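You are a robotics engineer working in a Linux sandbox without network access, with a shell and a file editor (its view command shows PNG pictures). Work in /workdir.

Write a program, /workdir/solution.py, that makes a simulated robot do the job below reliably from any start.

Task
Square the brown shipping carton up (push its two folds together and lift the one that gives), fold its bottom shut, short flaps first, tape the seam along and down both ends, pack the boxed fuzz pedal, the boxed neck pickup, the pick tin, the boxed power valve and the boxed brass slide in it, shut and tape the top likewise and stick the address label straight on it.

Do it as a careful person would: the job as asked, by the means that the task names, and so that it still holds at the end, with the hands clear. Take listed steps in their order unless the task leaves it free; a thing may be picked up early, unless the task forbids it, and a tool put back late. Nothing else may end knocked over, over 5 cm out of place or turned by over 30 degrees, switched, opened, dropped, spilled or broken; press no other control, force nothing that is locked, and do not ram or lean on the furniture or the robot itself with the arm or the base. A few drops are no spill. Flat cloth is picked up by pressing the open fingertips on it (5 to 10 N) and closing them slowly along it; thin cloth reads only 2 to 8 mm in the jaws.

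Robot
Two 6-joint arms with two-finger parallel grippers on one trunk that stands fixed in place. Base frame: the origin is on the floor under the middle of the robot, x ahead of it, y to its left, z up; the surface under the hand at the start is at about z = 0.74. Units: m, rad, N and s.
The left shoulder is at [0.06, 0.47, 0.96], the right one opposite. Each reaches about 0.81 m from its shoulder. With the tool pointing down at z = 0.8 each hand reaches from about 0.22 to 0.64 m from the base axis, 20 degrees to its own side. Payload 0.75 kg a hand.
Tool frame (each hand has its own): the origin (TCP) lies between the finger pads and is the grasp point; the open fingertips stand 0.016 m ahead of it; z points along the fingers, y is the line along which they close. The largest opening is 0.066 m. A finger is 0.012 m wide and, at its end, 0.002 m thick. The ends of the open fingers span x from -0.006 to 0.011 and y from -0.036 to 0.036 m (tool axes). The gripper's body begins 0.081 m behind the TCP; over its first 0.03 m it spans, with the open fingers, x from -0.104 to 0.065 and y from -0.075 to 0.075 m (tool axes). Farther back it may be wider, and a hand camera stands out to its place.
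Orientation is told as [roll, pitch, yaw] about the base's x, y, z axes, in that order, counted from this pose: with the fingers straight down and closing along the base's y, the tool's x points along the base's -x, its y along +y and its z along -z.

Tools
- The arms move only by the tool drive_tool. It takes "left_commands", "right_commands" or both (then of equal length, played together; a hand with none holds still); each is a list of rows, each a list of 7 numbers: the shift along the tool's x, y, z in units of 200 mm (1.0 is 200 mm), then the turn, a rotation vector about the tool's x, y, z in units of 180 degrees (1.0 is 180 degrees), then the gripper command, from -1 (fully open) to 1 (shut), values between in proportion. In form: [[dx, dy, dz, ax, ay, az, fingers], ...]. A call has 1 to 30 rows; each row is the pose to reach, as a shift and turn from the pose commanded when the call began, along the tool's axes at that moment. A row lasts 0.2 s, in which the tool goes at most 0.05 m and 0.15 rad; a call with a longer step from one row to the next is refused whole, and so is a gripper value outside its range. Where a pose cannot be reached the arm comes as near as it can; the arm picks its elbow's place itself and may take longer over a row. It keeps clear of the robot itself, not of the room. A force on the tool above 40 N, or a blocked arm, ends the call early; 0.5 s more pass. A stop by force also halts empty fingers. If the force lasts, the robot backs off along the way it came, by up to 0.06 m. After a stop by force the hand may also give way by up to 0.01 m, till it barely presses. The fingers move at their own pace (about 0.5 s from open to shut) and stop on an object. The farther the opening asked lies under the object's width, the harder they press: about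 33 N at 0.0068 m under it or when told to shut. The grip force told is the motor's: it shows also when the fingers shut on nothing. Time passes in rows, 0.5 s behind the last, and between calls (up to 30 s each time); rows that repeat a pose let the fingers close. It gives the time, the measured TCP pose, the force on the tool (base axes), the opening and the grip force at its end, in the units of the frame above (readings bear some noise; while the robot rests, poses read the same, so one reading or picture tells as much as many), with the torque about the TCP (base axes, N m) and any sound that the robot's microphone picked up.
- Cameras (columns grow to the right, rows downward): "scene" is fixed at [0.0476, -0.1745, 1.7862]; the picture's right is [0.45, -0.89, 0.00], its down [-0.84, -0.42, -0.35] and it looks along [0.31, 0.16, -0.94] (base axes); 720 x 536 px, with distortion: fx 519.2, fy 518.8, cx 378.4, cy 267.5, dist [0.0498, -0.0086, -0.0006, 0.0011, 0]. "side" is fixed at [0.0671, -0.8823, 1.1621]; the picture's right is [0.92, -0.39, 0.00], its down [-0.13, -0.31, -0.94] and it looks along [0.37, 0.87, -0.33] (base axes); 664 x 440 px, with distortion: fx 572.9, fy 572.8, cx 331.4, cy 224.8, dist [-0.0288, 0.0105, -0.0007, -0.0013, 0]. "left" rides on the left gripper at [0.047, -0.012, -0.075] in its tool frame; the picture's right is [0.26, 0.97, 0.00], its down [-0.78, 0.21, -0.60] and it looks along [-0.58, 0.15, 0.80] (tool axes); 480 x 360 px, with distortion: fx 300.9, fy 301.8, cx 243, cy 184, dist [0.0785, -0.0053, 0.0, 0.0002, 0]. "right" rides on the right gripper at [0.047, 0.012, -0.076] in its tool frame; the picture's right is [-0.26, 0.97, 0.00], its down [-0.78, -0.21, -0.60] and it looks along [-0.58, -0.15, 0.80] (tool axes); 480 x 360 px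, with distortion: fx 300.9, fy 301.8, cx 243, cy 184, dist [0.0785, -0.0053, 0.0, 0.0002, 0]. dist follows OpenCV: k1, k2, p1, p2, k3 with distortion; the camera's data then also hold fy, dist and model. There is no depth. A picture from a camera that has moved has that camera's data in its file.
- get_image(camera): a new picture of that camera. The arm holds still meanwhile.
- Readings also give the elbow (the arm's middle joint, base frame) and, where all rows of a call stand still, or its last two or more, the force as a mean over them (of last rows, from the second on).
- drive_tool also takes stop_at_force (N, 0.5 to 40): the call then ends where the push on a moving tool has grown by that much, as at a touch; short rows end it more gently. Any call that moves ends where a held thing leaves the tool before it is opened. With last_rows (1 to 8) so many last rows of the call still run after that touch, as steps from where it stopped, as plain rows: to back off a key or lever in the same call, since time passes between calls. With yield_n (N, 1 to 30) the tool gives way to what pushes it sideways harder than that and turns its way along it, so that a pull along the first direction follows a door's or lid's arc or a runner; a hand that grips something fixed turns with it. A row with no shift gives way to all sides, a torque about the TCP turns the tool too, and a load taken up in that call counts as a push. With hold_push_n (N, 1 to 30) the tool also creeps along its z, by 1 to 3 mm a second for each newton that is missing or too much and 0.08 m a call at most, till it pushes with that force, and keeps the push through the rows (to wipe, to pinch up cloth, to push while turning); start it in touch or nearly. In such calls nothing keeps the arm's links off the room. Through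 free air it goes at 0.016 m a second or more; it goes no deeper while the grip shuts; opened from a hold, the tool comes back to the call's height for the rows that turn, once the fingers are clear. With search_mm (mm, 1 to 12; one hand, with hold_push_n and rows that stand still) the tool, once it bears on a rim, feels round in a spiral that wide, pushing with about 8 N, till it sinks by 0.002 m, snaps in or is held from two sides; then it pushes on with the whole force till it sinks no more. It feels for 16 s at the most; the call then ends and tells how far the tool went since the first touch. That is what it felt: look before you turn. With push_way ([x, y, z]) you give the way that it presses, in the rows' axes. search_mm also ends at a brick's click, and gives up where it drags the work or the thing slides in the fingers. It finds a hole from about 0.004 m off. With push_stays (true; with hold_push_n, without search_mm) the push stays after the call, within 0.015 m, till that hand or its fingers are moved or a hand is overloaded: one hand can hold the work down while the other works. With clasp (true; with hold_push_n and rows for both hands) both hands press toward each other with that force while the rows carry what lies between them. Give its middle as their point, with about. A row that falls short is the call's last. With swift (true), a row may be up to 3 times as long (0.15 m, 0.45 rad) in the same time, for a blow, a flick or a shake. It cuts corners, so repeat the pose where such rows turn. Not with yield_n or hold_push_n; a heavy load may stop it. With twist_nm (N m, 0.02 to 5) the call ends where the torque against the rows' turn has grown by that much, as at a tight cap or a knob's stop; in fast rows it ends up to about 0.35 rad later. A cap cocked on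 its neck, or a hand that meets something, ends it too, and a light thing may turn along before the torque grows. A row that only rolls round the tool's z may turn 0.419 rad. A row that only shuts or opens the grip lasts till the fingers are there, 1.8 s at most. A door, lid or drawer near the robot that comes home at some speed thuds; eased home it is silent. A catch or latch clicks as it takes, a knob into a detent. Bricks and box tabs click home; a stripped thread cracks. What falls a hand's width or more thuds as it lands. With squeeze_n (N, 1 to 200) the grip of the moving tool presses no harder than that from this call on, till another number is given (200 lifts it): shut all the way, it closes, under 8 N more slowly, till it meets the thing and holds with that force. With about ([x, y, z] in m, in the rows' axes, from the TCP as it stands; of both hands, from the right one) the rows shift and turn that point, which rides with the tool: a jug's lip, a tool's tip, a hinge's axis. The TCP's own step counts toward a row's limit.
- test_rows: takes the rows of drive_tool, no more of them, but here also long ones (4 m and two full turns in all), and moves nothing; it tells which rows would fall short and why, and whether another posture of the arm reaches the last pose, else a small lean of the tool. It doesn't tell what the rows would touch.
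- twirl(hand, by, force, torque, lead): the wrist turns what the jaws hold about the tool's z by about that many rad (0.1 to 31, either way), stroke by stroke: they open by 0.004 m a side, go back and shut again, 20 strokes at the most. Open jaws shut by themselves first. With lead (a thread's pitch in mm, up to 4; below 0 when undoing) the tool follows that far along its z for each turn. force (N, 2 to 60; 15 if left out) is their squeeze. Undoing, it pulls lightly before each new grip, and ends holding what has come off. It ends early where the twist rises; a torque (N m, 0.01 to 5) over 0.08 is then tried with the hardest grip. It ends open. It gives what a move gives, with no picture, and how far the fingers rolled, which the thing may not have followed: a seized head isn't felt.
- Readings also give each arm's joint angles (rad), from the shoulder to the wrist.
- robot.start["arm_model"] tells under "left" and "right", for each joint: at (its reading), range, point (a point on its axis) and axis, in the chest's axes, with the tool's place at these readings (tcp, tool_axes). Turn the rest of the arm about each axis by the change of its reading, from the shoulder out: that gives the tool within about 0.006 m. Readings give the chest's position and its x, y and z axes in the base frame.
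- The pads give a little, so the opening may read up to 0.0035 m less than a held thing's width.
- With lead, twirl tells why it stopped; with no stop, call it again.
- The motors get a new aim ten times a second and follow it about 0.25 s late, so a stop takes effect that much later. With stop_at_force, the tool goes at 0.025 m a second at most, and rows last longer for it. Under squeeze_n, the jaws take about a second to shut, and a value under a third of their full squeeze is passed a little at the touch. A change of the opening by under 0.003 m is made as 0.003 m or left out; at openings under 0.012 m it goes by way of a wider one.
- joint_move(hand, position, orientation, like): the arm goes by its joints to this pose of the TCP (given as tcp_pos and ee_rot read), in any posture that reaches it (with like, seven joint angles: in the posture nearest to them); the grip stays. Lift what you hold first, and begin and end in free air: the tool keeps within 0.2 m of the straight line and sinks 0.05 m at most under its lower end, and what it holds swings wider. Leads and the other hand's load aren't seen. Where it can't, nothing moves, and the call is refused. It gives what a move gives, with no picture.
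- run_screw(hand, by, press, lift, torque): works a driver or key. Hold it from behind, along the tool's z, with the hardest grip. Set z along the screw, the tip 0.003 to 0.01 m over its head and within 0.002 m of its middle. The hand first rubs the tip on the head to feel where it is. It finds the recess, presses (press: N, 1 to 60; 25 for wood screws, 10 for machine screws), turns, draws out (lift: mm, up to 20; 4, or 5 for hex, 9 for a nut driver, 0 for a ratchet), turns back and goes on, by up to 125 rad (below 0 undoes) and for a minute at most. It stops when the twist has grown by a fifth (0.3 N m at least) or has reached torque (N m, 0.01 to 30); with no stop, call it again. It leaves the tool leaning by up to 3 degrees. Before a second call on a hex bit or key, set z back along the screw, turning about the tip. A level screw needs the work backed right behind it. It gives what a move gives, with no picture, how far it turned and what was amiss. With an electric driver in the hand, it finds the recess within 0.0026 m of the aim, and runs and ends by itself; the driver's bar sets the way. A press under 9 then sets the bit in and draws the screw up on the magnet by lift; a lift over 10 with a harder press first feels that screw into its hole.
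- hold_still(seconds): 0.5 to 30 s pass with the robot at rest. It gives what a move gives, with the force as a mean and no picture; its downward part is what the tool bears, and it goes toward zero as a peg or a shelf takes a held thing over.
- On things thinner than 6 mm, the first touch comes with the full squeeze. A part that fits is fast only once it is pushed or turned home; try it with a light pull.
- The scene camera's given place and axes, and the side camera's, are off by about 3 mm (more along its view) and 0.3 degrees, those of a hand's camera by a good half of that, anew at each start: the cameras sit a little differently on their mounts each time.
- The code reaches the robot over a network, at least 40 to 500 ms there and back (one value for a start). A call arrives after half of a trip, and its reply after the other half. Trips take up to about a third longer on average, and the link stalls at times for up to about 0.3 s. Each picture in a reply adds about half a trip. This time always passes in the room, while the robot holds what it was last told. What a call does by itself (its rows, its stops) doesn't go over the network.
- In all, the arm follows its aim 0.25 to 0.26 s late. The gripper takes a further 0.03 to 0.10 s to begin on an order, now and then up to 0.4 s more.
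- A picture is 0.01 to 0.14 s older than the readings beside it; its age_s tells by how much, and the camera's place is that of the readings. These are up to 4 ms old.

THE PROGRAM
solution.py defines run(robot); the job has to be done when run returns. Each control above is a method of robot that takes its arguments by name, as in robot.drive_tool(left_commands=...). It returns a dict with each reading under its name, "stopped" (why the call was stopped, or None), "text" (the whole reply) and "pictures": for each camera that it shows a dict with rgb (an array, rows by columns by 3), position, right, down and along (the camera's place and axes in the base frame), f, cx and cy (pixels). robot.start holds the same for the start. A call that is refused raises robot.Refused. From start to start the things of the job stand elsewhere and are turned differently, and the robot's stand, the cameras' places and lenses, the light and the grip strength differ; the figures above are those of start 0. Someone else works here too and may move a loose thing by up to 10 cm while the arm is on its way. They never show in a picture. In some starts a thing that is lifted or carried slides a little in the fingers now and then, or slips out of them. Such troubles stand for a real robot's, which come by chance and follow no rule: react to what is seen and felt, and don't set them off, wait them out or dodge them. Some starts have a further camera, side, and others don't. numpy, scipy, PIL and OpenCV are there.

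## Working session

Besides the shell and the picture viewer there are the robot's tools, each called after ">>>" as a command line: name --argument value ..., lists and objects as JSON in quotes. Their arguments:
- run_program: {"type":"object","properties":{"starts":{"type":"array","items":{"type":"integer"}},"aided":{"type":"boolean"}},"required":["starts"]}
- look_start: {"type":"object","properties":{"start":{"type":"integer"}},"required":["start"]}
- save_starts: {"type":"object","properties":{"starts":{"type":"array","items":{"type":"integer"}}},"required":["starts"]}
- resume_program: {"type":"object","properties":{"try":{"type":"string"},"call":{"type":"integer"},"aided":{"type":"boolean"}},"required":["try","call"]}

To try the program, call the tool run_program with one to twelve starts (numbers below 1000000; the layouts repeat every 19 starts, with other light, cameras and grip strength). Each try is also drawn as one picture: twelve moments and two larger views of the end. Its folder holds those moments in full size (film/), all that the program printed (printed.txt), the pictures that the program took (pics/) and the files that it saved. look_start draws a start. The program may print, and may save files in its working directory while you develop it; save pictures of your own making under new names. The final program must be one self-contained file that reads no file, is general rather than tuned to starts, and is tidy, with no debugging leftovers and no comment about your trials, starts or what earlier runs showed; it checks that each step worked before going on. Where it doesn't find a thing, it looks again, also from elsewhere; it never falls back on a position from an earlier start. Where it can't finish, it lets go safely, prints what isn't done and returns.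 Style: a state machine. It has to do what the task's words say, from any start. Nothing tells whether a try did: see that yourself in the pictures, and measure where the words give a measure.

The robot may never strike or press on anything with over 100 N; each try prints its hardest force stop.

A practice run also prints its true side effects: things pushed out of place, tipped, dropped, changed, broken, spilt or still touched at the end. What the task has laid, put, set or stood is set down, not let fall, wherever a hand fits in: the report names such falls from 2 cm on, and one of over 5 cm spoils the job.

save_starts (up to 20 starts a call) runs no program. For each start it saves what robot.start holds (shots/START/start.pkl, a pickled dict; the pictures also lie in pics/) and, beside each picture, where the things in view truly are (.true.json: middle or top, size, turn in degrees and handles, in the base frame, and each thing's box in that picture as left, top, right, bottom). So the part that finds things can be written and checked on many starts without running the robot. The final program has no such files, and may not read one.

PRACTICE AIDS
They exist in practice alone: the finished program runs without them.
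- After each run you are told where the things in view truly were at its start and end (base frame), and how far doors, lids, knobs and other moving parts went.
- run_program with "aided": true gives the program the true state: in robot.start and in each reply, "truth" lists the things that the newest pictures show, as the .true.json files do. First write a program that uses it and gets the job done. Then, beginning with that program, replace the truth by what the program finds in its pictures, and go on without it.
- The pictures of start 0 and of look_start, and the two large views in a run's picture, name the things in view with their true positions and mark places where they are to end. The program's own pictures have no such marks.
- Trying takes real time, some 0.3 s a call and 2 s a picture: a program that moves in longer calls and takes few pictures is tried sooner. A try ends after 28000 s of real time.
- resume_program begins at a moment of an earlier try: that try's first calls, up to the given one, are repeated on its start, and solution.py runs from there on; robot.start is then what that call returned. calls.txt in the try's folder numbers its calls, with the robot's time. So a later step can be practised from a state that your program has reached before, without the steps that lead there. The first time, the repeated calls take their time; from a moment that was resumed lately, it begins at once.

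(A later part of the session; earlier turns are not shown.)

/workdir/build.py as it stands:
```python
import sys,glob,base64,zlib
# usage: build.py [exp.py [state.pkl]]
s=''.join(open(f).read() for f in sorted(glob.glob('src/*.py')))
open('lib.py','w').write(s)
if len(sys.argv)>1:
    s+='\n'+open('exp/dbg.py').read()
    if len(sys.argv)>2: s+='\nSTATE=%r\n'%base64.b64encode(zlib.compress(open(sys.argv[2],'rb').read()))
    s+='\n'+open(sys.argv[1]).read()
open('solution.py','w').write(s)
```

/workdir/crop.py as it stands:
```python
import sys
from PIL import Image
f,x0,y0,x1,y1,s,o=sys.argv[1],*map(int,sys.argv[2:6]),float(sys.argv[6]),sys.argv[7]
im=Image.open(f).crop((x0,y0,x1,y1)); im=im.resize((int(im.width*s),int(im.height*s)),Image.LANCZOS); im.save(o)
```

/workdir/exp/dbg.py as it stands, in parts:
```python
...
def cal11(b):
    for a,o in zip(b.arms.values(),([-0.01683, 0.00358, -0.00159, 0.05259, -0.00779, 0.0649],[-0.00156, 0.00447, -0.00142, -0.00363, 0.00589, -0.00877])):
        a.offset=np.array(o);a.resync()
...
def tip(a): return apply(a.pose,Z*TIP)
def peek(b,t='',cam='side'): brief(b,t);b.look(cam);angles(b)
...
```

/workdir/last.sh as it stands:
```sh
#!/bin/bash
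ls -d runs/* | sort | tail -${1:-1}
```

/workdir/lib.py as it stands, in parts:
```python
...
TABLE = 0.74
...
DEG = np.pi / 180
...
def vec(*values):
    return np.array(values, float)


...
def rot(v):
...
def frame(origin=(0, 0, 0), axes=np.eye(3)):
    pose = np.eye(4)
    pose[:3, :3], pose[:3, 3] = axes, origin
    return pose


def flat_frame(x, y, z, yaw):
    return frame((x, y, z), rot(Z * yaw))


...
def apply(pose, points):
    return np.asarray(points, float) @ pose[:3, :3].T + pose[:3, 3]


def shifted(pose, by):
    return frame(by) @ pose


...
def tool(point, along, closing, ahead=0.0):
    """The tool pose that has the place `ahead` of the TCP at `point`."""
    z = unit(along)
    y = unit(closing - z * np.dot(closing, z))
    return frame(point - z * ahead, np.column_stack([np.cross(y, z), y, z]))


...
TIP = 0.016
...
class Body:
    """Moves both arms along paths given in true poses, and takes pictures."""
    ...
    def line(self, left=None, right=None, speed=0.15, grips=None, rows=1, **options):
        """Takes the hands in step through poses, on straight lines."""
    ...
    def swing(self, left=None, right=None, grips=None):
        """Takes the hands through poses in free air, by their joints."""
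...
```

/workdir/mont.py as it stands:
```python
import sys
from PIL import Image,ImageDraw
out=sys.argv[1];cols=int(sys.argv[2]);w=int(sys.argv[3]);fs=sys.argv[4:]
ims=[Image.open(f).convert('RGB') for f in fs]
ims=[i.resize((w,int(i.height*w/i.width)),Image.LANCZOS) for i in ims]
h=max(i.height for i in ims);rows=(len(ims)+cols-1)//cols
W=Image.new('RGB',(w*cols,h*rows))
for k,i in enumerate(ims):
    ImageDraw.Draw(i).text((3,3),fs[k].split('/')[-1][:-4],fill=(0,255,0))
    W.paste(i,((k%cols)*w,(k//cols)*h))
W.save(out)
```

>>> resume_program --try "030_start11" --call 40 --aided true

```text
start 11: the program ran to its end; ended at 62 s after 21 calls; force stops 0; side effects: none; picture: runs/033_start11/film.png
truly, at the start (base frame, m): brown shipping carton middle [0.384, 0.023, 0.742], turned -85.0 degrees; boxed fuzz pedal middle [0.515, 0.307, 0.768], turned -88.0 degrees; brown shipping carton inside top [0.339, 0.019, 0.813], turned -85.0 degrees; boxed neck pickup middle [0.432, 0.312, 0.759], turned -93.0 degrees; pick tin middle [0.35, 0.322, 0.754], turned -85.0 degrees; boxed power valve middle [0.495, 0.209, 0.762], turned 1.0 degrees; boxed brass slide middle [0.365, 0.22, 0.759], turned -4.0 degrees; address label middle [0.362, -0.45, 0.815], turned -90.0 degrees; brown shipping carton back bottom flap middle [0.309, -0.124, 0.751], turned to 0.0 degrees (shut 90.0, open 0.0); order tray middle [0.43, 0.272, 0.746], turned -90.0 degrees; brown shipping carton right bottom flap middle [0.316, -0.153, 0.744], turned to -0.0 degrees (shut 90.0, open 0.0); brown shipping carton front bottom flap middle [0.298, 0.016, 0.742], turned to 0.0 degrees (shut 90.0, open 0.0); brown shipping carton back wall middle [0.395, -0.117, 0.751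], turned to 178.0 degrees (shut 90.0, open 0.0); brown shipping carton left bottom flap middle [0.299, 0.046, 0.748], turned to 0.0 degrees (shut 90.0, open 0.0); brown shipping carton left wall middle [0.381, 0.053, 0.748], turned to 2.0 degrees (shut 90.0, open 0.0); brown shipping carton left top flap middle [0.463, 0.06, 0.748], turned to 0.0 degrees (shut 90.0, open 0.0)
truly, at the end (base frame, m): brown shipping carton middle [0.367, 0.056, 0.742], turned -91.0 degrees; boxed fuzz pedal middle [0.515, 0.308, 0.768], turned -89.0 degrees; brown shipping carton inside top [0.322, 0.057, 0.813], turned -91.0 degrees; boxed neck pickup middle [0.432, 0.314, 0.759], turned -94.0 degrees; pick tin middle [0.351, 0.325, 0.754], turned -86.0 degrees; boxed power valve middle [0.494, 0.211, 0.762], turned 0.0 degrees; boxed brass slide middle [0.364, 0.223, 0.759], turned -5.0 degrees; address label middle [0.362, -0.45, 0.815], turned -90.0 degrees; brown shipping carton left wall middle [0.368, 0.111, 0.797], turned to 47.8 degrees (shut 90.0, open 0.0); brown shipping carton left top flap middle [0.45, 0.109, 0.797], turned to 0.0 degrees (shut 90.0, open 0.0); brown shipping carton right wall middle [0.364, -0.092, 0.794], turned to 47.8 degrees (shut 90.0, open 0.0); brown shipping carton right top flap middle [0.447, -0.094, 0.794], turned to -0.1 degrees (shut 90.0, open 0.0); brown shipping carton left bottom flap middle [0.286, 0.112, 0.797], turned to 0.4 degrees (shut 90.0, open 0.0); brown shipping carton back wall middle [0.365, -0.038, 0.849], turned to 132.2 degrees (shut 90.0, open 0.0); brown shipping carton back top flap middle [0.451, -0.039, 0.849], turned to 0.1 degrees (shut 90.0, open 0.0); brown shipping carton front top flap middle [0.453, 0.054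, 0.742], turned to 0.1 degrees (shut 90.0, open 0.0)
truly, parts that move: brown shipping carton back bottom flap turns from 90 (shut) to 0 (open) degrees: 0 at the start, 0 to 0 on the way, 0 at the end; brown shipping carton right bottom flap turns from 90 (shut) to 0 (open) degrees: -0 at the start, -0 to -0 on the way, -0 at the end; brown shipping carton front bottom flap turns from 90 (shut) to 0 (open) degrees: 0 at the start, 0 to 0 on the way, 0 at the end; brown shipping carton back wall turns from 90 (shut) to 0 (open) degrees: 178 at the start, 100.9 to 178 on the way, 132.2 at the end; brown shipping carton left bottom flap turns from 90 (shut) to 0 (open) degrees: 0 at the start, 0 to 0.4 on the way, 0.4 at the end; brown shipping carton left wall turns from 90 (shut) to 0 (open) degrees: 2 at the start, 2 to 79.1 on the way, 47.8 at the end; brown shipping carton left top flap turns from 90 (shut) to 0 (open) degrees: 0 at the start, 0 to 0 on the way, 0 at the end; brown shipping carton right wall turns from 90 (shut) to 0 (open) degrees: 79.1 at the start, 24.3 to 79.1 on the way, 47.8 at the end
pre t 48.0   | l tip [0.392 0.055 0.813] F [-1.1  1.9  2.1] | r tip [ 0.4   -0.182  0.813] F [-3.2 -2.5  3. ]
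     backW=101 leftW=79 rightW=79 | ([0.399, -0.051, 0.742], -88.0, 0)
touch t 49.2   | l tip [0.393 0.043 0.813] F [-2.   3.4  1.8] | r tip [ 0.401 -0.173  0.812] F [-3.6 -2.9  1.3]
     backW=101 leftW=79 rightW=79 | ([0.399, -0.051, 0.742], -88.0, 0)
light t 50.7   | l tip [0.392 0.039 0.815] F [-1.2  5.1  3.2] | r tip [ 0.4   -0.17   0.812] F [-2.7 -4.6  1.3]
     backW=103 leftW=77 rightW=77 | ([0.4, -0.048, 0.745], -88.0, 2)
clasped t 52.2   | l tip [0.38  0.025 0.819] F [-2.1  4.5  0.1] | r tip [ 0.391 -0.156  0.815] F [-3.  -3.2  0.2]
     backW=128 leftW=52 rightW=52 | ([0.404, -0.041, 0.768], -84.0, 15)
squared t 53.9   | l tip [0.379 0.025 0.818] F [ 2.4 -1.  -0.7] | r tip [ 0.391 -0.156  0.815] F [-2.3 -2.7 -0.2]
     backW=129 leftW=51 rightW=51 | ([0.408, -0.038, 0.769], -82.0, 16)
(0,) t 55.1   | l tip [0.379 0.025 0.836] F [ 1.7 -1.1 -1.6] | r tip [ 0.391 -0.156  0.83 ] F [ 0.4 -2.1 -3.6]
     backW=129 leftW=51 rightW=51 | ([0.407, -0.031, 0.769], -82.0, 16)
(15, 30, 45) t 57.2   | l tip [0.37  0.037 0.902] F [-4.1  3.7  1.5] | r tip [ 0.38  -0.141  0.897] F [-5.3 -3.3 -0.4]
     backW=120 leftW=60 rightW=60 | ([0.385, -0.01, 0.768], -93.0, 15)
(60, 75, 90) t 59.3   | l tip [0.364 0.047 0.89 ] F [-4.6  3.1  4. ] | r tip [ 0.373 -0.13   0.881] F [-5.8 -3.1  0. ]
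     backW=147 leftW=33 rightW=33 | ([0.36, 0.051, 0.775], -94.0, 19)
down t 60.7   | l tip [0.364 0.046 0.875] F [-3.7  1.9  5.6] | r tip [ 0.376 -0.132  0.864] F [-5.1 -3.9  2. ]
     backW=156 leftW=24 rightW=24 | ([0.362, 0.066, 0.774], -93.0, 19)
released t 62.0   | l tip [0.375 0.085 0.86 ] F [ 6.8 -3.4 -3.8] | r tip [ 0.386 -0.167  0.859] F [ 6.9  2.1 -3.6]
     backW=132 leftW=48 rightW=48 | ([0.367, 0.056, 0.742], -91.0, 0)
STATE s4 t 62.0
```

```bash
cd /workdir; d=$(./last.sh); f=($d/pics/*_side.png); for i in 1 2 3; do python3 crop.py ${f[$i]} 220 110 540 330 2 v/c1$i.png; done; python3 mont.py v/m.png 3 560 v/c1[123].png
```

```text
(no output)
```

View /workdir/v/m.png

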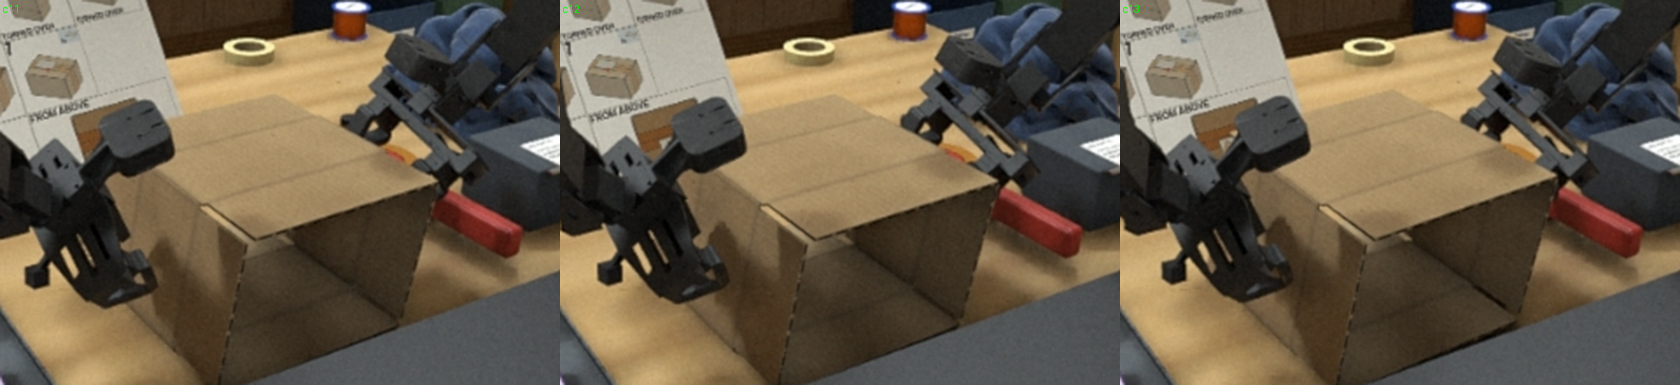

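```bash
cd /workdir; cat > exp/mu.py <<'EOF'
def run(robot):
    b=Body(robot);cal11(b)
    C=flat_frame(.384,.023,TABLE,-85*DEG);u,v=C[:3,0],C[:3,1]
    L=tool(apply(C,(-.06,0,.008)),-Z,Y,TIP)
    def R(lx,ly,dy,z):
        P=tool(vec(0,0,0),-Z,Y)@frame(axes=rot(Y*lx*DEG)@rot(X*ly*DEG))
        P=P@frame((0,0,-TIP));low=min(apply(P,(x,y,TIP))[2] for x in(-.006,.011) for y in(-.002,.002))
        return shifted(P,apply(C,(.14,dy,z-low)))
    b.swing(shifted(L,Z*.05),R(0,0,0,.05),grips=dict(left=1,right=1))
    b.line(left=L,speed=.05,pushes=dict(left=-Z*22))
    for lx,ly in((0,0),(22,0),(-22,0),(-45,0),(0,-30)):
        b.line(right=[shifted(b.right.aim,Z*.02),R(lx,ly,-.03,.04)],free=True)
        out=[]
        for z,f in((.025,0),(.009,12)):
            b.line(right=R(lx,ly,-.03,z),speed=.05,pushes=dict(right=-Z*f))
            for d in(.035,-.035):
                b.line(right=R(lx,ly,d,z),speed=.05,pushes=dict(right=-Z*f));out.append((b.right.force@v,b.right.force[2],(tip(b.right)-apply(b.right.aim,Z*TIP))@v*1e3))
        o=np.array(out);print(lx,ly,o.round(1).tolist(),'mu %.2f'%(((o[3,0]-o[2,0])-(o[1,0]-o[0,0]))/((o[2,1]+o[3,1])-(o[0,1]+o[1,1]))))
    peek(b)
EOF
python3 build.py exp/mu.py; python3 dry.py
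```

```text
dry ok: 66 s, 37 callssolution.py:579: RuntimeWarning: invalid value encountered in scalar divide
  o=np.array(out);print(lx,ly,o.round(1).tolist(),'mu %.2f'%(((o[3,0]-o[2,0])-(o[1,0]-o[0,0]))/((o[2,1]+o[3,1])-(o[0,1]+o[1,1]))))
call 31 right near singular: q4 13 jump 35 [ 38.  29. 110.  50.  31.  -3.]
```

```bash
cd /workdir && ls && cat exp/mu.py
```

```text
an1.py
an2.py
an3.py
an4.py
build.py
cal1.pkl
cal11.pkl
crop.py
dry.py
exp
f2.pkl
kin.py
last.sh
lib.py
mont.py
off.py
pics
runs
s1.pkl
shots
solution.py
src
start0
t1.py
t2.py
t3.py
t4.py
tools.py
v
def run(robot):
    b=Body(robot);cal11(b)
    C=flat_frame(.384,.023,TABLE,-85*DEG);u,v=C[:3,0],C[:3,1]
    L=tool(apply(C,(-.06,0,.008)),-Z,Y,TIP)
    def R(lx,ly,dy,z):
        P=tool(vec(0,0,0),-Z,Y)@frame(axes=rot(Y*lx*DEG)@rot(X*ly*DEG))
        P=P@frame((0,0,-TIP));low=min(apply(P,(x,y,TIP))[2] for x in(-.006,.011) for y in(-.002,.002))
        return shifted(P,apply(C,(.14,dy,z-low)))
    b.swing(shifted(L,Z*.05),R(0,0,0,.05),grips=dict(left=1,right=1))
    b.line(left=L,speed=.05,pushes=dict(left=-Z*22))
    for lx,ly in((0,0),(22,0),(-22,0),(-45,0),(0,-30)):
        b.line(right=[shifted(b.right.aim,Z*.02),R(lx,ly,-.03,.04)],free=True)
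        out=[]
        for z,f in((.025,0),(.009,12)):
            b.line(right=R(lx,ly,-.03,z),speed=.05,pushes=dict(right=-Z*f))
            for d in(.035,-.035):
                b.line(right=R(lx,ly,d,z),speed=.05,pushes=dict(right=-Z*f));out.append((b.right.force@v,b.right.force[2],(tip(b.right)-apply(b.right.aim,Z*TIP))@v*1e3))
        o=np.array(out);print(lx,ly,o.round(1).tolist(),'mu %.2f'%(((o[3,0]-o[2,0])-(o[1,0]-o[0,0]))/((o[2,1]+o[3,1])-(o[0,1]+o[1,1]))))
    peek(b)
```

```bash
cd /workdir && cat src/a_geom.py src/b_arm.py
```

```text
import itertools

import cv2
import numpy as np
from scipy.ndimage import map_coordinates
from scipy.optimize import least_squares
from scipy.spatial.transform import Rotation

TABLE = 0.74
X, Y, Z = np.eye(3)
DEG = np.pi / 180
SIDES = ("left", "right")


class Trouble(Exception):
    """A step did not work out."""


# ---------------------------------------------------------------- geometry

def vec(*values):
    return np.array(values, float)


def unit(v):
    return np.asarray(v, float) / np.linalg.norm(v, axis=-1, keepdims=True)


def norm(v):
    return float(np.linalg.norm(v))


def wrap(angle, period=2 * np.pi):
    return (angle + period / 2) % period - period / 2


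def rot(v):
    angle = norm(v)
    if angle < 1e-12:
        return np.eye(3)
    x, y, z = np.asarray(v) / angle
    k = np.array([[0, -z, y], [z, 0, -x], [-y, x, 0]])
    return np.eye(3) + np.sin(angle) * k + (1 - np.cos(angle)) * k @ k


def rotvec(matrix):
    return Rotation.from_matrix(matrix).as_rotvec()


def frame(origin=(0, 0, 0), axes=np.eye(3)):
    pose = np.eye(4)
    pose[:3, :3], pose[:3, 3] = axes, origin
    return pose


def flat_frame(x, y, z, yaw):
    return frame((x, y, z), rot(Z * yaw))


def yaw_of(pose):
    return np.arctan2(pose[1, 0], pose[0, 0])


def inv(pose):
    return frame(-pose[:3, :3].T @ pose[:3, 3], pose[:3, :3].T)


def apply(pose, points):
    return np.asarray(points, float) @ pose[:3, :3].T + pose[:3, 3]


def shifted(pose, by):
    return frame(by) @ pose


def turned(pose, by, about):
    return frame(about - rot(by) @ about, rot(by)) @ pose


def blend(a, b, t):
    turn = rotvec(b[:3, :3] @ a[:3, :3].T)
    return frame(a[:3, 3] + t * (b[:3, 3] - a[:3, 3]), rot(turn * t) @ a[:3, :3])


def gap(a, b):
    """Distance and angle between two poses."""
    return norm(a[:3, 3] - b[:3, 3]), norm(rotvec(a[:3, :3].T @ b[:3, :3]))


def tool(point, along, closing, ahead=0.0):
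    """The tool pose that has the place `ahead` of the TCP at `point`."""
    z = unit(along)
    y = unit(closing - z * np.dot(closing, z))
    return frame(point - z * ahead, np.column_stack([np.cross(y, z), y, z]))


# ---------------------------------------------------------------- arms

JOINTS = [0, 1, 3, 4, 5, 6]
TIP = 0.016
OPENING = 0.066
REACH = 0.578
STIFFNESS = vec(80, 215, 215, 62, 250, 14)


def camera_pose(picture):
    axes = np.column_stack([picture["right"], picture["down"], picture["along"]])
    return frame(picture["position"], Rotation.from_matrix(axes).as_matrix())


class Arm:
    """Kinematics of one arm, with the correction from its readings to its true pose."""

    def __init__(self, start, side):
        model = start["arm_model"][side]
        chest = np.array(start["chest position"])
        self.side = side
        self.sign = 1 if side == "left" else -1
        self.home = np.array(model["at"])[JOINTS]
        self.limits = np.array(model["range"])[JOINTS]
        self.points = np.array(model["point"])[JOINTS] + chest
        self.axes = unit(np.array(model["axis"])[JOINTS])
        axes = Rotation.from_matrix(np.array(model["tool_axes"]).T).as_matrix()
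        self.tcp = frame(np.array(model["tcp"]) + chest, axes)
        self.offset = np.zeros(6)
        self.mount = np.eye(4)
        self.grip = -1.0
        self.read(start)
        self.resync()
        self.camera = inv(self.reading) @ camera_pose(start["pictures"][side])

    def read(self, reply):
        turn = Rotation.from_euler("xyz", reply[self.side + "_ee_rot"]).as_matrix()
        self.reading = frame(reply[self.side + "_tcp_pos"], turn @ np.diag([-1.0, 1, -1]))
        self.q = self.solve(self.reading, np.array(reply[self.side + "_joint angles"])[JOINTS])[0]
        self.force = np.array(reply[self.side + "_ft_force"])
        self.opening = reply[self.side + "_finger_gap"]

    def resync(self):
        self.command, self.aim_q = self.reading.copy(), self.q + self.offset
        self.rubbing, self.push = np.zeros(6), np.zeros(3)

    def ordered(self, q, rubbing, push):
        """The pose to order so that the soft, rubbing joints come to q with the fingertips pushing."""
        now, places, axes = self.chain(q - self.offset)
        radius = norm(((now[:3, 3] + places[4]) / 2 - self.points[1])[:2])
        trail = rubbing * vec(0.0045, 0.024 * radius, 0.007, 0.003, 0.003, 0.006)
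        return self.forward(q - self.offset + trail + np.cross(axes, apply(now, Z * TIP) - places) @ push / STIFFNESS)

    def learn(self, share):
        """In free air, what is left between aim and pose is an error in the tracked command."""
        miss = self.reading @ inv(self.forward(self.aim_q - self.offset))
        self.command = blend(self.command, miss @ self.command, share)

    def chain(self, q):
        """Tool pose, joint places and joint axes at the angles q."""
        turn, shift, places, axes = np.eye(3), np.zeros(3), [], []
        for point, axis, angle in zip(self.points, self.axes, q - self.home):
            places.append(turn @ point + shift)
            axes.append(turn @ axis)
            step = rot(axes[-1] * angle)
            turn, shift = step @ turn, step @ (shift - places[-1]) + places[-1]
        return frame(shift, turn) @ self.tcp, np.array(places), np.array(axes)

    def forward(self, q):
        return self.chain(q)[0]

    def solve(self, pose, q):
        """The joint angles near q for a tool pose, and the error that is left."""
        for _ in range(40):
            now, places, axes = self.chain(q)
            error = np.r_[pose[:3, 3] - now[:3, 3], 0.2 * rotvec(pose[:3, :3] @ now[:3, :3].T)]
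            if norm(error) < 2e-5:
                break
            jac = np.vstack([np.cross(axes, now[:3, 3] - places).T, 0.2 * axes.T])
            step = np.linalg.solve(jac.T @ jac + 1e-5 * np.eye(6), jac.T @ error)
            q = q + step * min(1, 0.4 / np.abs(step).max())
        return q, norm(error)

    def slack(self, q):
        """How far (rad) a posture is from the joints' ends and from a stretched elbow."""
        q = q - self.offset
        stretch = 6 * (REACH - norm(self.chain(q)[1][4] - self.points[1]))
        return min((q - self.limits[:, 0]).min() - 0.04, (self.limits[:, 1] - q).min() - 0.04, stretch)

    def posture(self, pose):
        """The elbow-up posture for a tool pose, with the wrist bent the usual way."""
        wrist = apply(pose, (0, 0, -0.2)) - self.points[1]
        heading = np.arctan2(wrist[1], wrist[0]) * self.axes[0, 2]
        distance = min(norm(wrist), 0.6)
        half = np.arccos(distance / 0.606)
        rise = np.arctan2(wrist[2], norm(wrist[:2]))
        q = vec(heading, 1.374 - rise - half, 2 * half + 0.197, 0, 0, 0)
        now, _, axes = self.chain(q)
        forearm = now[:3, 2]
        bend = np.cross(forearm, pose[:3, 2])
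        q[4] = np.arctan2(norm(bend), forearm @ pose[:3, 2])
        q[3] = np.arctan2(axes[3] @ np.cross(axes[4], bend), axes[4] @ bend)
        now, _, axes = self.chain(q)
        q[5] = np.arctan2(axes[5] @ np.cross(now[:3, 1], pose[:3, 1]), now[:3, 1] @ pose[:3, 1])
        q, error = self.solve(pose, q)
        return q if error < 1e-3 else None

    @property
    def pose(self):
        return self.forward(self.q + self.offset)

    @property
    def aim(self):
        return self.forward(self.aim_q)


def grip_for(opening):
    return float(np.clip(1 - 2 * opening / OPENING, -1, 1))


class Body:
    """Moves both arms along paths given in true poses, and takes pictures."""

    def __init__(self, robot):
        self.robot = robot
        self.left, self.right = (Arm(robot.start, side) for side in SIDES)
        self.arms = {"left": self.left, "right": self.right}
        self.scene_fix = np.eye(4)
        self.reply = robot.start

    def take(self, reply):
        self.reply = reply
        for arm in self.arms.values():
            arm.read(reply)
        return reply

    def play(self, tracks, free=False, pushes=None, **options):
        """Runs one list of (joint angles, grip) per arm. Returns why it stopped, or None."""
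        count = max(len(track) for track in tracks.values())
        plans = {}
        for side, track in tracks.items():
            arm = self.arms[side]
            q, rubbing, plans[side] = arm.aim_q, arm.rubbing, []
            ramp = np.zeros((count, 3))
            if pushes and side in pushes:
                ramp = np.linspace(arm.push, pushes[side], count + 1)[1:]
            for (goal, grip), push in zip(track + track[-1:] * count, ramp):
                q, rubbing = goal, np.clip(rubbing + (goal - q) / 0.001, -1, 1)
                plans[side].append((arm.ordered(q, rubbing, push), grip, q, rubbing, push))
        k = 0
        while k < len(plans[side]):
            before = {s: plan[k - 1][0] if k else self.arms[s].command for s, plan in plans.items()}
            if any(d > 0.049 or a > 0.147 for d, a in (gap(before[s], plans[s][k][0]) for s in plans)):
                for side, plan in plans.items():
                    plan.insert(k, (blend(before[side], plan[k][0], 0.5), *plan[k][1:]))
            else:
                k += 1
        for first in range(0, k, 30):
            rows = {}
            for side, plan in plans.items():
                arm, part = self.arms[side], plan[first:first + 30]
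                steps = [(inv(arm.command) @ pose, grip) for pose, grip, *_ in part]
                rows[side + "_commands"] = [
                    [float(v) for v in (*(step[:3, 3] / 0.2), *(rotvec(step[:3, :3]) / np.pi), grip)]
                    for step, grip in steps]
                arm.command, arm.grip, arm.aim_q, arm.rubbing, arm.push = part[-1]
            reply = self.take(self.robot.drive_tool(**rows, **options))
            short = [key for key in reply if "out of reach" in key or "short" in key]
            for side in plans:
                if reply["stopped"] or any(side in key for key in short):
                    self.arms[side].resync()
            if reply["stopped"] or short:
                return reply["stopped"] or short[0]
        if free:
            for side in plans:
                self.arms[side].learn(0.6)
        return None

    def settle(self, within=0.001, tries=3, sides=SIDES):
        """Brings hands in free air closer to their aims."""
        for _ in range(tries):
            tracks = {}
            for side in sides:
                arm = self.arms[side]
                if norm(apply(arm.pose, Z * TIP) - apply(arm.aim, Z * TIP)) > within:
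                    tracks[side] = [(arm.aim_q, arm.grip)]
                    arm.aim_q = arm.q + arm.offset
            if tracks:
                self.play(tracks, free=True)

    def line(self, left=None, right=None, speed=0.15, grips=None, rows=1, **options):
        """Takes the hands in step through poses, on straight lines."""
        paths = {side: [self.arms[side].aim] + (path if isinstance(path, list) else [path])
                 for side, path in zip(SIDES, (left, right)) if path is not None}
        legs = max(len(path) for path in paths.values()) - 1
        paths = {s: p + p[-1:] * (legs + 1 - len(p)) for s, p in paths.items()}
        lengths = [max(max(d / (0.2 * speed), a / min(0.13, speed), 1e-6)
                       for d, a in (gap(p[k], p[k + 1]) for p in paths.values())) for k in range(legs)]
        marks = np.r_[0, np.cumsum(lengths)]
        times = np.interp(np.linspace(0, marks[-1], max(rows, int(marks[-1]) + 1) + 1)[1:], marks, np.arange(legs + 1))
        tracks = {}
        for side, path in paths.items():
            arm = self.arms[side]
            q, tracks[side] = arm.aim_q, []
            for t in times:
                k = min(int(t), legs - 1)
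                q, error = arm.solve(blend(path[k], path[k + 1], t - k), q)
                if error > 1e-3 or arm.slack(q) < -0.035:
                    raise Trouble(f"the {side} hand cannot reach along its way")
                tracks[side].append((q, (grips or {}).get(side, arm.grip)))
        return self.play(tracks, **options)

    def swing(self, left=None, right=None, grips=None):
        """Takes the hands through poses in free air, by their joints."""
        tracks = {}
        for side, path in zip(SIDES, (left, right)):
            if path is None:
                continue
            arm = self.arms[side]
            q, tracks[side] = arm.aim_q, []
            for pose in path if isinstance(path, list) else [path]:
                goal = pose if pose.ndim == 1 else arm.posture(pose)
                if goal is None or arm.slack(goal) < -0.035:
                    raise Trouble(f"the {side} hand cannot reach its goal")
                fine = [arm.forward(q + (goal - q) * t) for t in np.linspace(0, 1, 21)]
                size = np.array([gap(a, b) for a, b in zip(fine, fine[1:])]) / (0.046, 0.138)
                count = int(max(20 * size.max(), np.abs(goal - q).max() / 0.2)) + 1
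                tracks[side] += [(q + (goal - q) * (k + 1) / count, (grips or {}).get(side, arm.grip))
                                 for k in range(count)]
                q = goal
        return self.play(tracks, free=True)

    def fingers(self, rows=1, **openings):
        """Sets the openings of the hands named, where they stand."""
        options = {"squeeze_n": openings.pop("squeeze")} if "squeeze" in openings else {}
        return self.play({side: [(self.arms[side].aim_q, grip_for(opening))] * rows
                          for side, opening in openings.items()}, **options)

    def look(self, camera):
        return View(self.robot.get_image(camera=camera)["pictures"][camera], camera, self)
```

>>> run_program --starts '[11]' --aided true

```text
start 11: the program ran to its end; ended at 60 s after 38 calls; force stops 1, the hardest at 42 N; side effects: mo carton back is still touched; mo carton left is still touched; picture: runs/034_start11/film.png
truly, at the start (base frame, m): brown shipping carton middle [0.384, 0.023, 0.742], turned -85.0 degrees; boxed fuzz pedal middle [0.515, 0.307, 0.768], turned -88.0 degrees; brown shipping carton inside top [0.339, 0.019, 0.813], turned -85.0 degrees; boxed neck pickup middle [0.432, 0.312, 0.759], turned -93.0 degrees; pick tin middle [0.35, 0.322, 0.754], turned -85.0 degrees; boxed power valve middle [0.495, 0.209, 0.762], turned 1.0 degrees; boxed brass slide middle [0.365, 0.22, 0.759], turned -4.0 degrees; address label middle [0.362, -0.45, 0.815], turned -90.0 degrees; brown shipping carton back bottom flap middle [0.309, -0.124, 0.751], turned to 0.0 degrees (shut 90.0, open 0.0); order tray middle [0.43, 0.272, 0.746], turned -90.0 degrees; brown shipping carton right bottom flap middle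 [0.316, -0.153, 0.744], turned to -0.0 degrees (shut 90.0, open 0.0); brown shipping carton front bottom flap middle [0.298, 0.016, 0.742], turned to 0.0 degrees (shut 90.0, open 0.0); brown shipping carton back wall middle [0.395, -0.117, 0.751], turned to 178.0 degrees (shut 90.0, open 0.0); brown shipping carton left bottom flap middle [0.299, 0.046, 0.748], turned to 0.0 degrees (shut 90.0, open 0.0); brown shipping carton left wall middle [0.381, 0.053, 0.748], turned to 2.0 degrees (shut 90.0, open 0.0); brown shipping carton left top flap middle [0.463, 0.06, 0.748], turned to 0.0 degrees (shut 90.0, open 0.0)
truly, at the end (base frame, m): brown shipping carton middle [0.396, 0.016, 0.742], turned -85.0 degrees; boxed fuzz pedal middle [0.513, 0.313, 0.768], turned -88.0 degrees; brown shipping carton inside top [0.351, 0.012, 0.814], turned -85.0 degrees; boxed neck pickup middle [0.43, 0.318, 0.759], turned -93.0 degrees; pick tin middle [0.348, 0.328, 0.754], turned -85.0 degrees; boxed power valve middle [0.493, 0.215, 0.762], turned 1.0 degrees; boxed brass slide middle [0.363, 0.226, 0.759], turned -4.0 degrees; address label middle [0.362, -0.45, 0.815], turned -90.0 degrees; brown shipping carton back wall middle [0.407, -0.124, 0.75], turned to 178.0 degrees (shut 90.0, open 0.0); brown shipping carton back bottom flap middle [0.321, -0.131, 0.75], turned to 0.0 degrees (shut 90.0, open 0.0); brown shipping carton left wall middle [0.393, 0.046, 0.749], turned to 2.0 degrees (shut 90.0, open 0.0); brown shipping carton right bottom flap middle [0.327, -0.161, 0.744], turned to 0.0 degrees (shut 90.0, open 0.0); brown shipping carton left bottom flap middle [0.311, 0.039, 0.749], turned to 0.0 degrees (shut 90.0, open 0.0); brown shipping carton front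 bottom flap middle [0.31, 0.009, 0.742], turned to 0.1 degrees (shut 90.0, open 0.0); brown shipping carton left top flap middle [0.475, 0.052, 0.749], turned to 0.0 degrees (shut 90.0, open 0.0); brown shipping carton back top flap middle [0.493, -0.117, 0.75], turned to 0.0 degrees (shut 90.0, open 0.0)
truly, parts that move: brown shipping carton back bottom flap turns from 90 (shut) to 0 (open) degrees: 0 at the start, 0 to 0 on the way, 0 at the end; brown shipping carton right bottom flap turns from 90 (shut) to 0 (open) degrees: -0 at the start, -0 to -0 on the way, 0 at the end; brown shipping carton front bottom flap turns from 90 (shut) to 0 (open) degrees: 0 at the start, 0 to 0.1 on the way, 0.1 at the end; brown shipping carton back wall turns from 90 (shut) to 0 (open) degrees: 178 at the start, 178 to 178 on the way, 178 at the end; brown shipping carton left bottom flap turns from 90 (shut) to 0 (open) degrees: 0 at the start, 0 to 0 on the way, 0 at the end; brown shipping carton left wall turns from 90 (shut) to 0 (open) degrees: 2 at the start, 2 to 2.1 on the way, 2 at the end; brown shipping carton left top flap turns from 90 (shut) to 0 (open) degrees: 0 at the start, 0 to 0 on the way, 0 at the end; brown shipping carton back top flap turns from 90 (shut) to 0 (open) degrees: 0 at the start, 0 to 0 on the way, 0 at the end
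  ! 7.0 stopped in row 2 (left hand) : the force on the tool passed its limit at 42 N (the readings are from after the stop); the commanded pose is now the measured one
0 0 [[4.0, -2.8, 0.0], [3.4, -2.3, -1.9], [-11.8, 20.5, -14.9], [7.1, 5.8, 1.5]] mu 0.62
22 0 [[-7.5, 1.3, -1.9], [5.1, -3.1, -0.3], [-11.5, 18.8, -15.5], [8.3, 5.9, 4.6]] mu 0.27
-22 0 [[-5.2, 1.0, -1.2], [3.4, -2.7, 1.8], [-11.6, 21.6, -10.3], [6.5, 7.1, 4.3]] mu 0.31
-45 0 [[-3.6, 1.5, -0.9], [2.0, -3.8, 0.4], [-1.9, 14.9, 1.0], [1.7, 7.3, 0.1]] mu -0.08
0 -30 [[-4.0, 1.7, -3.3], [3.8, -3.5, 1.0], [-10.2, 21.7, -13.6], [6.6, 7.8, 5.9]] mu 0.29
 t 59.8   | l tip [0.373 0.092 0.747] F [ 0.  -0.3  1.7] | r tip [ 0.367 -0.121  0.751] F [6.3 3.3 7.8]
     backW=178 leftW=2 | ([0.396, 0.016, 0.742], -85.0, 0)
```

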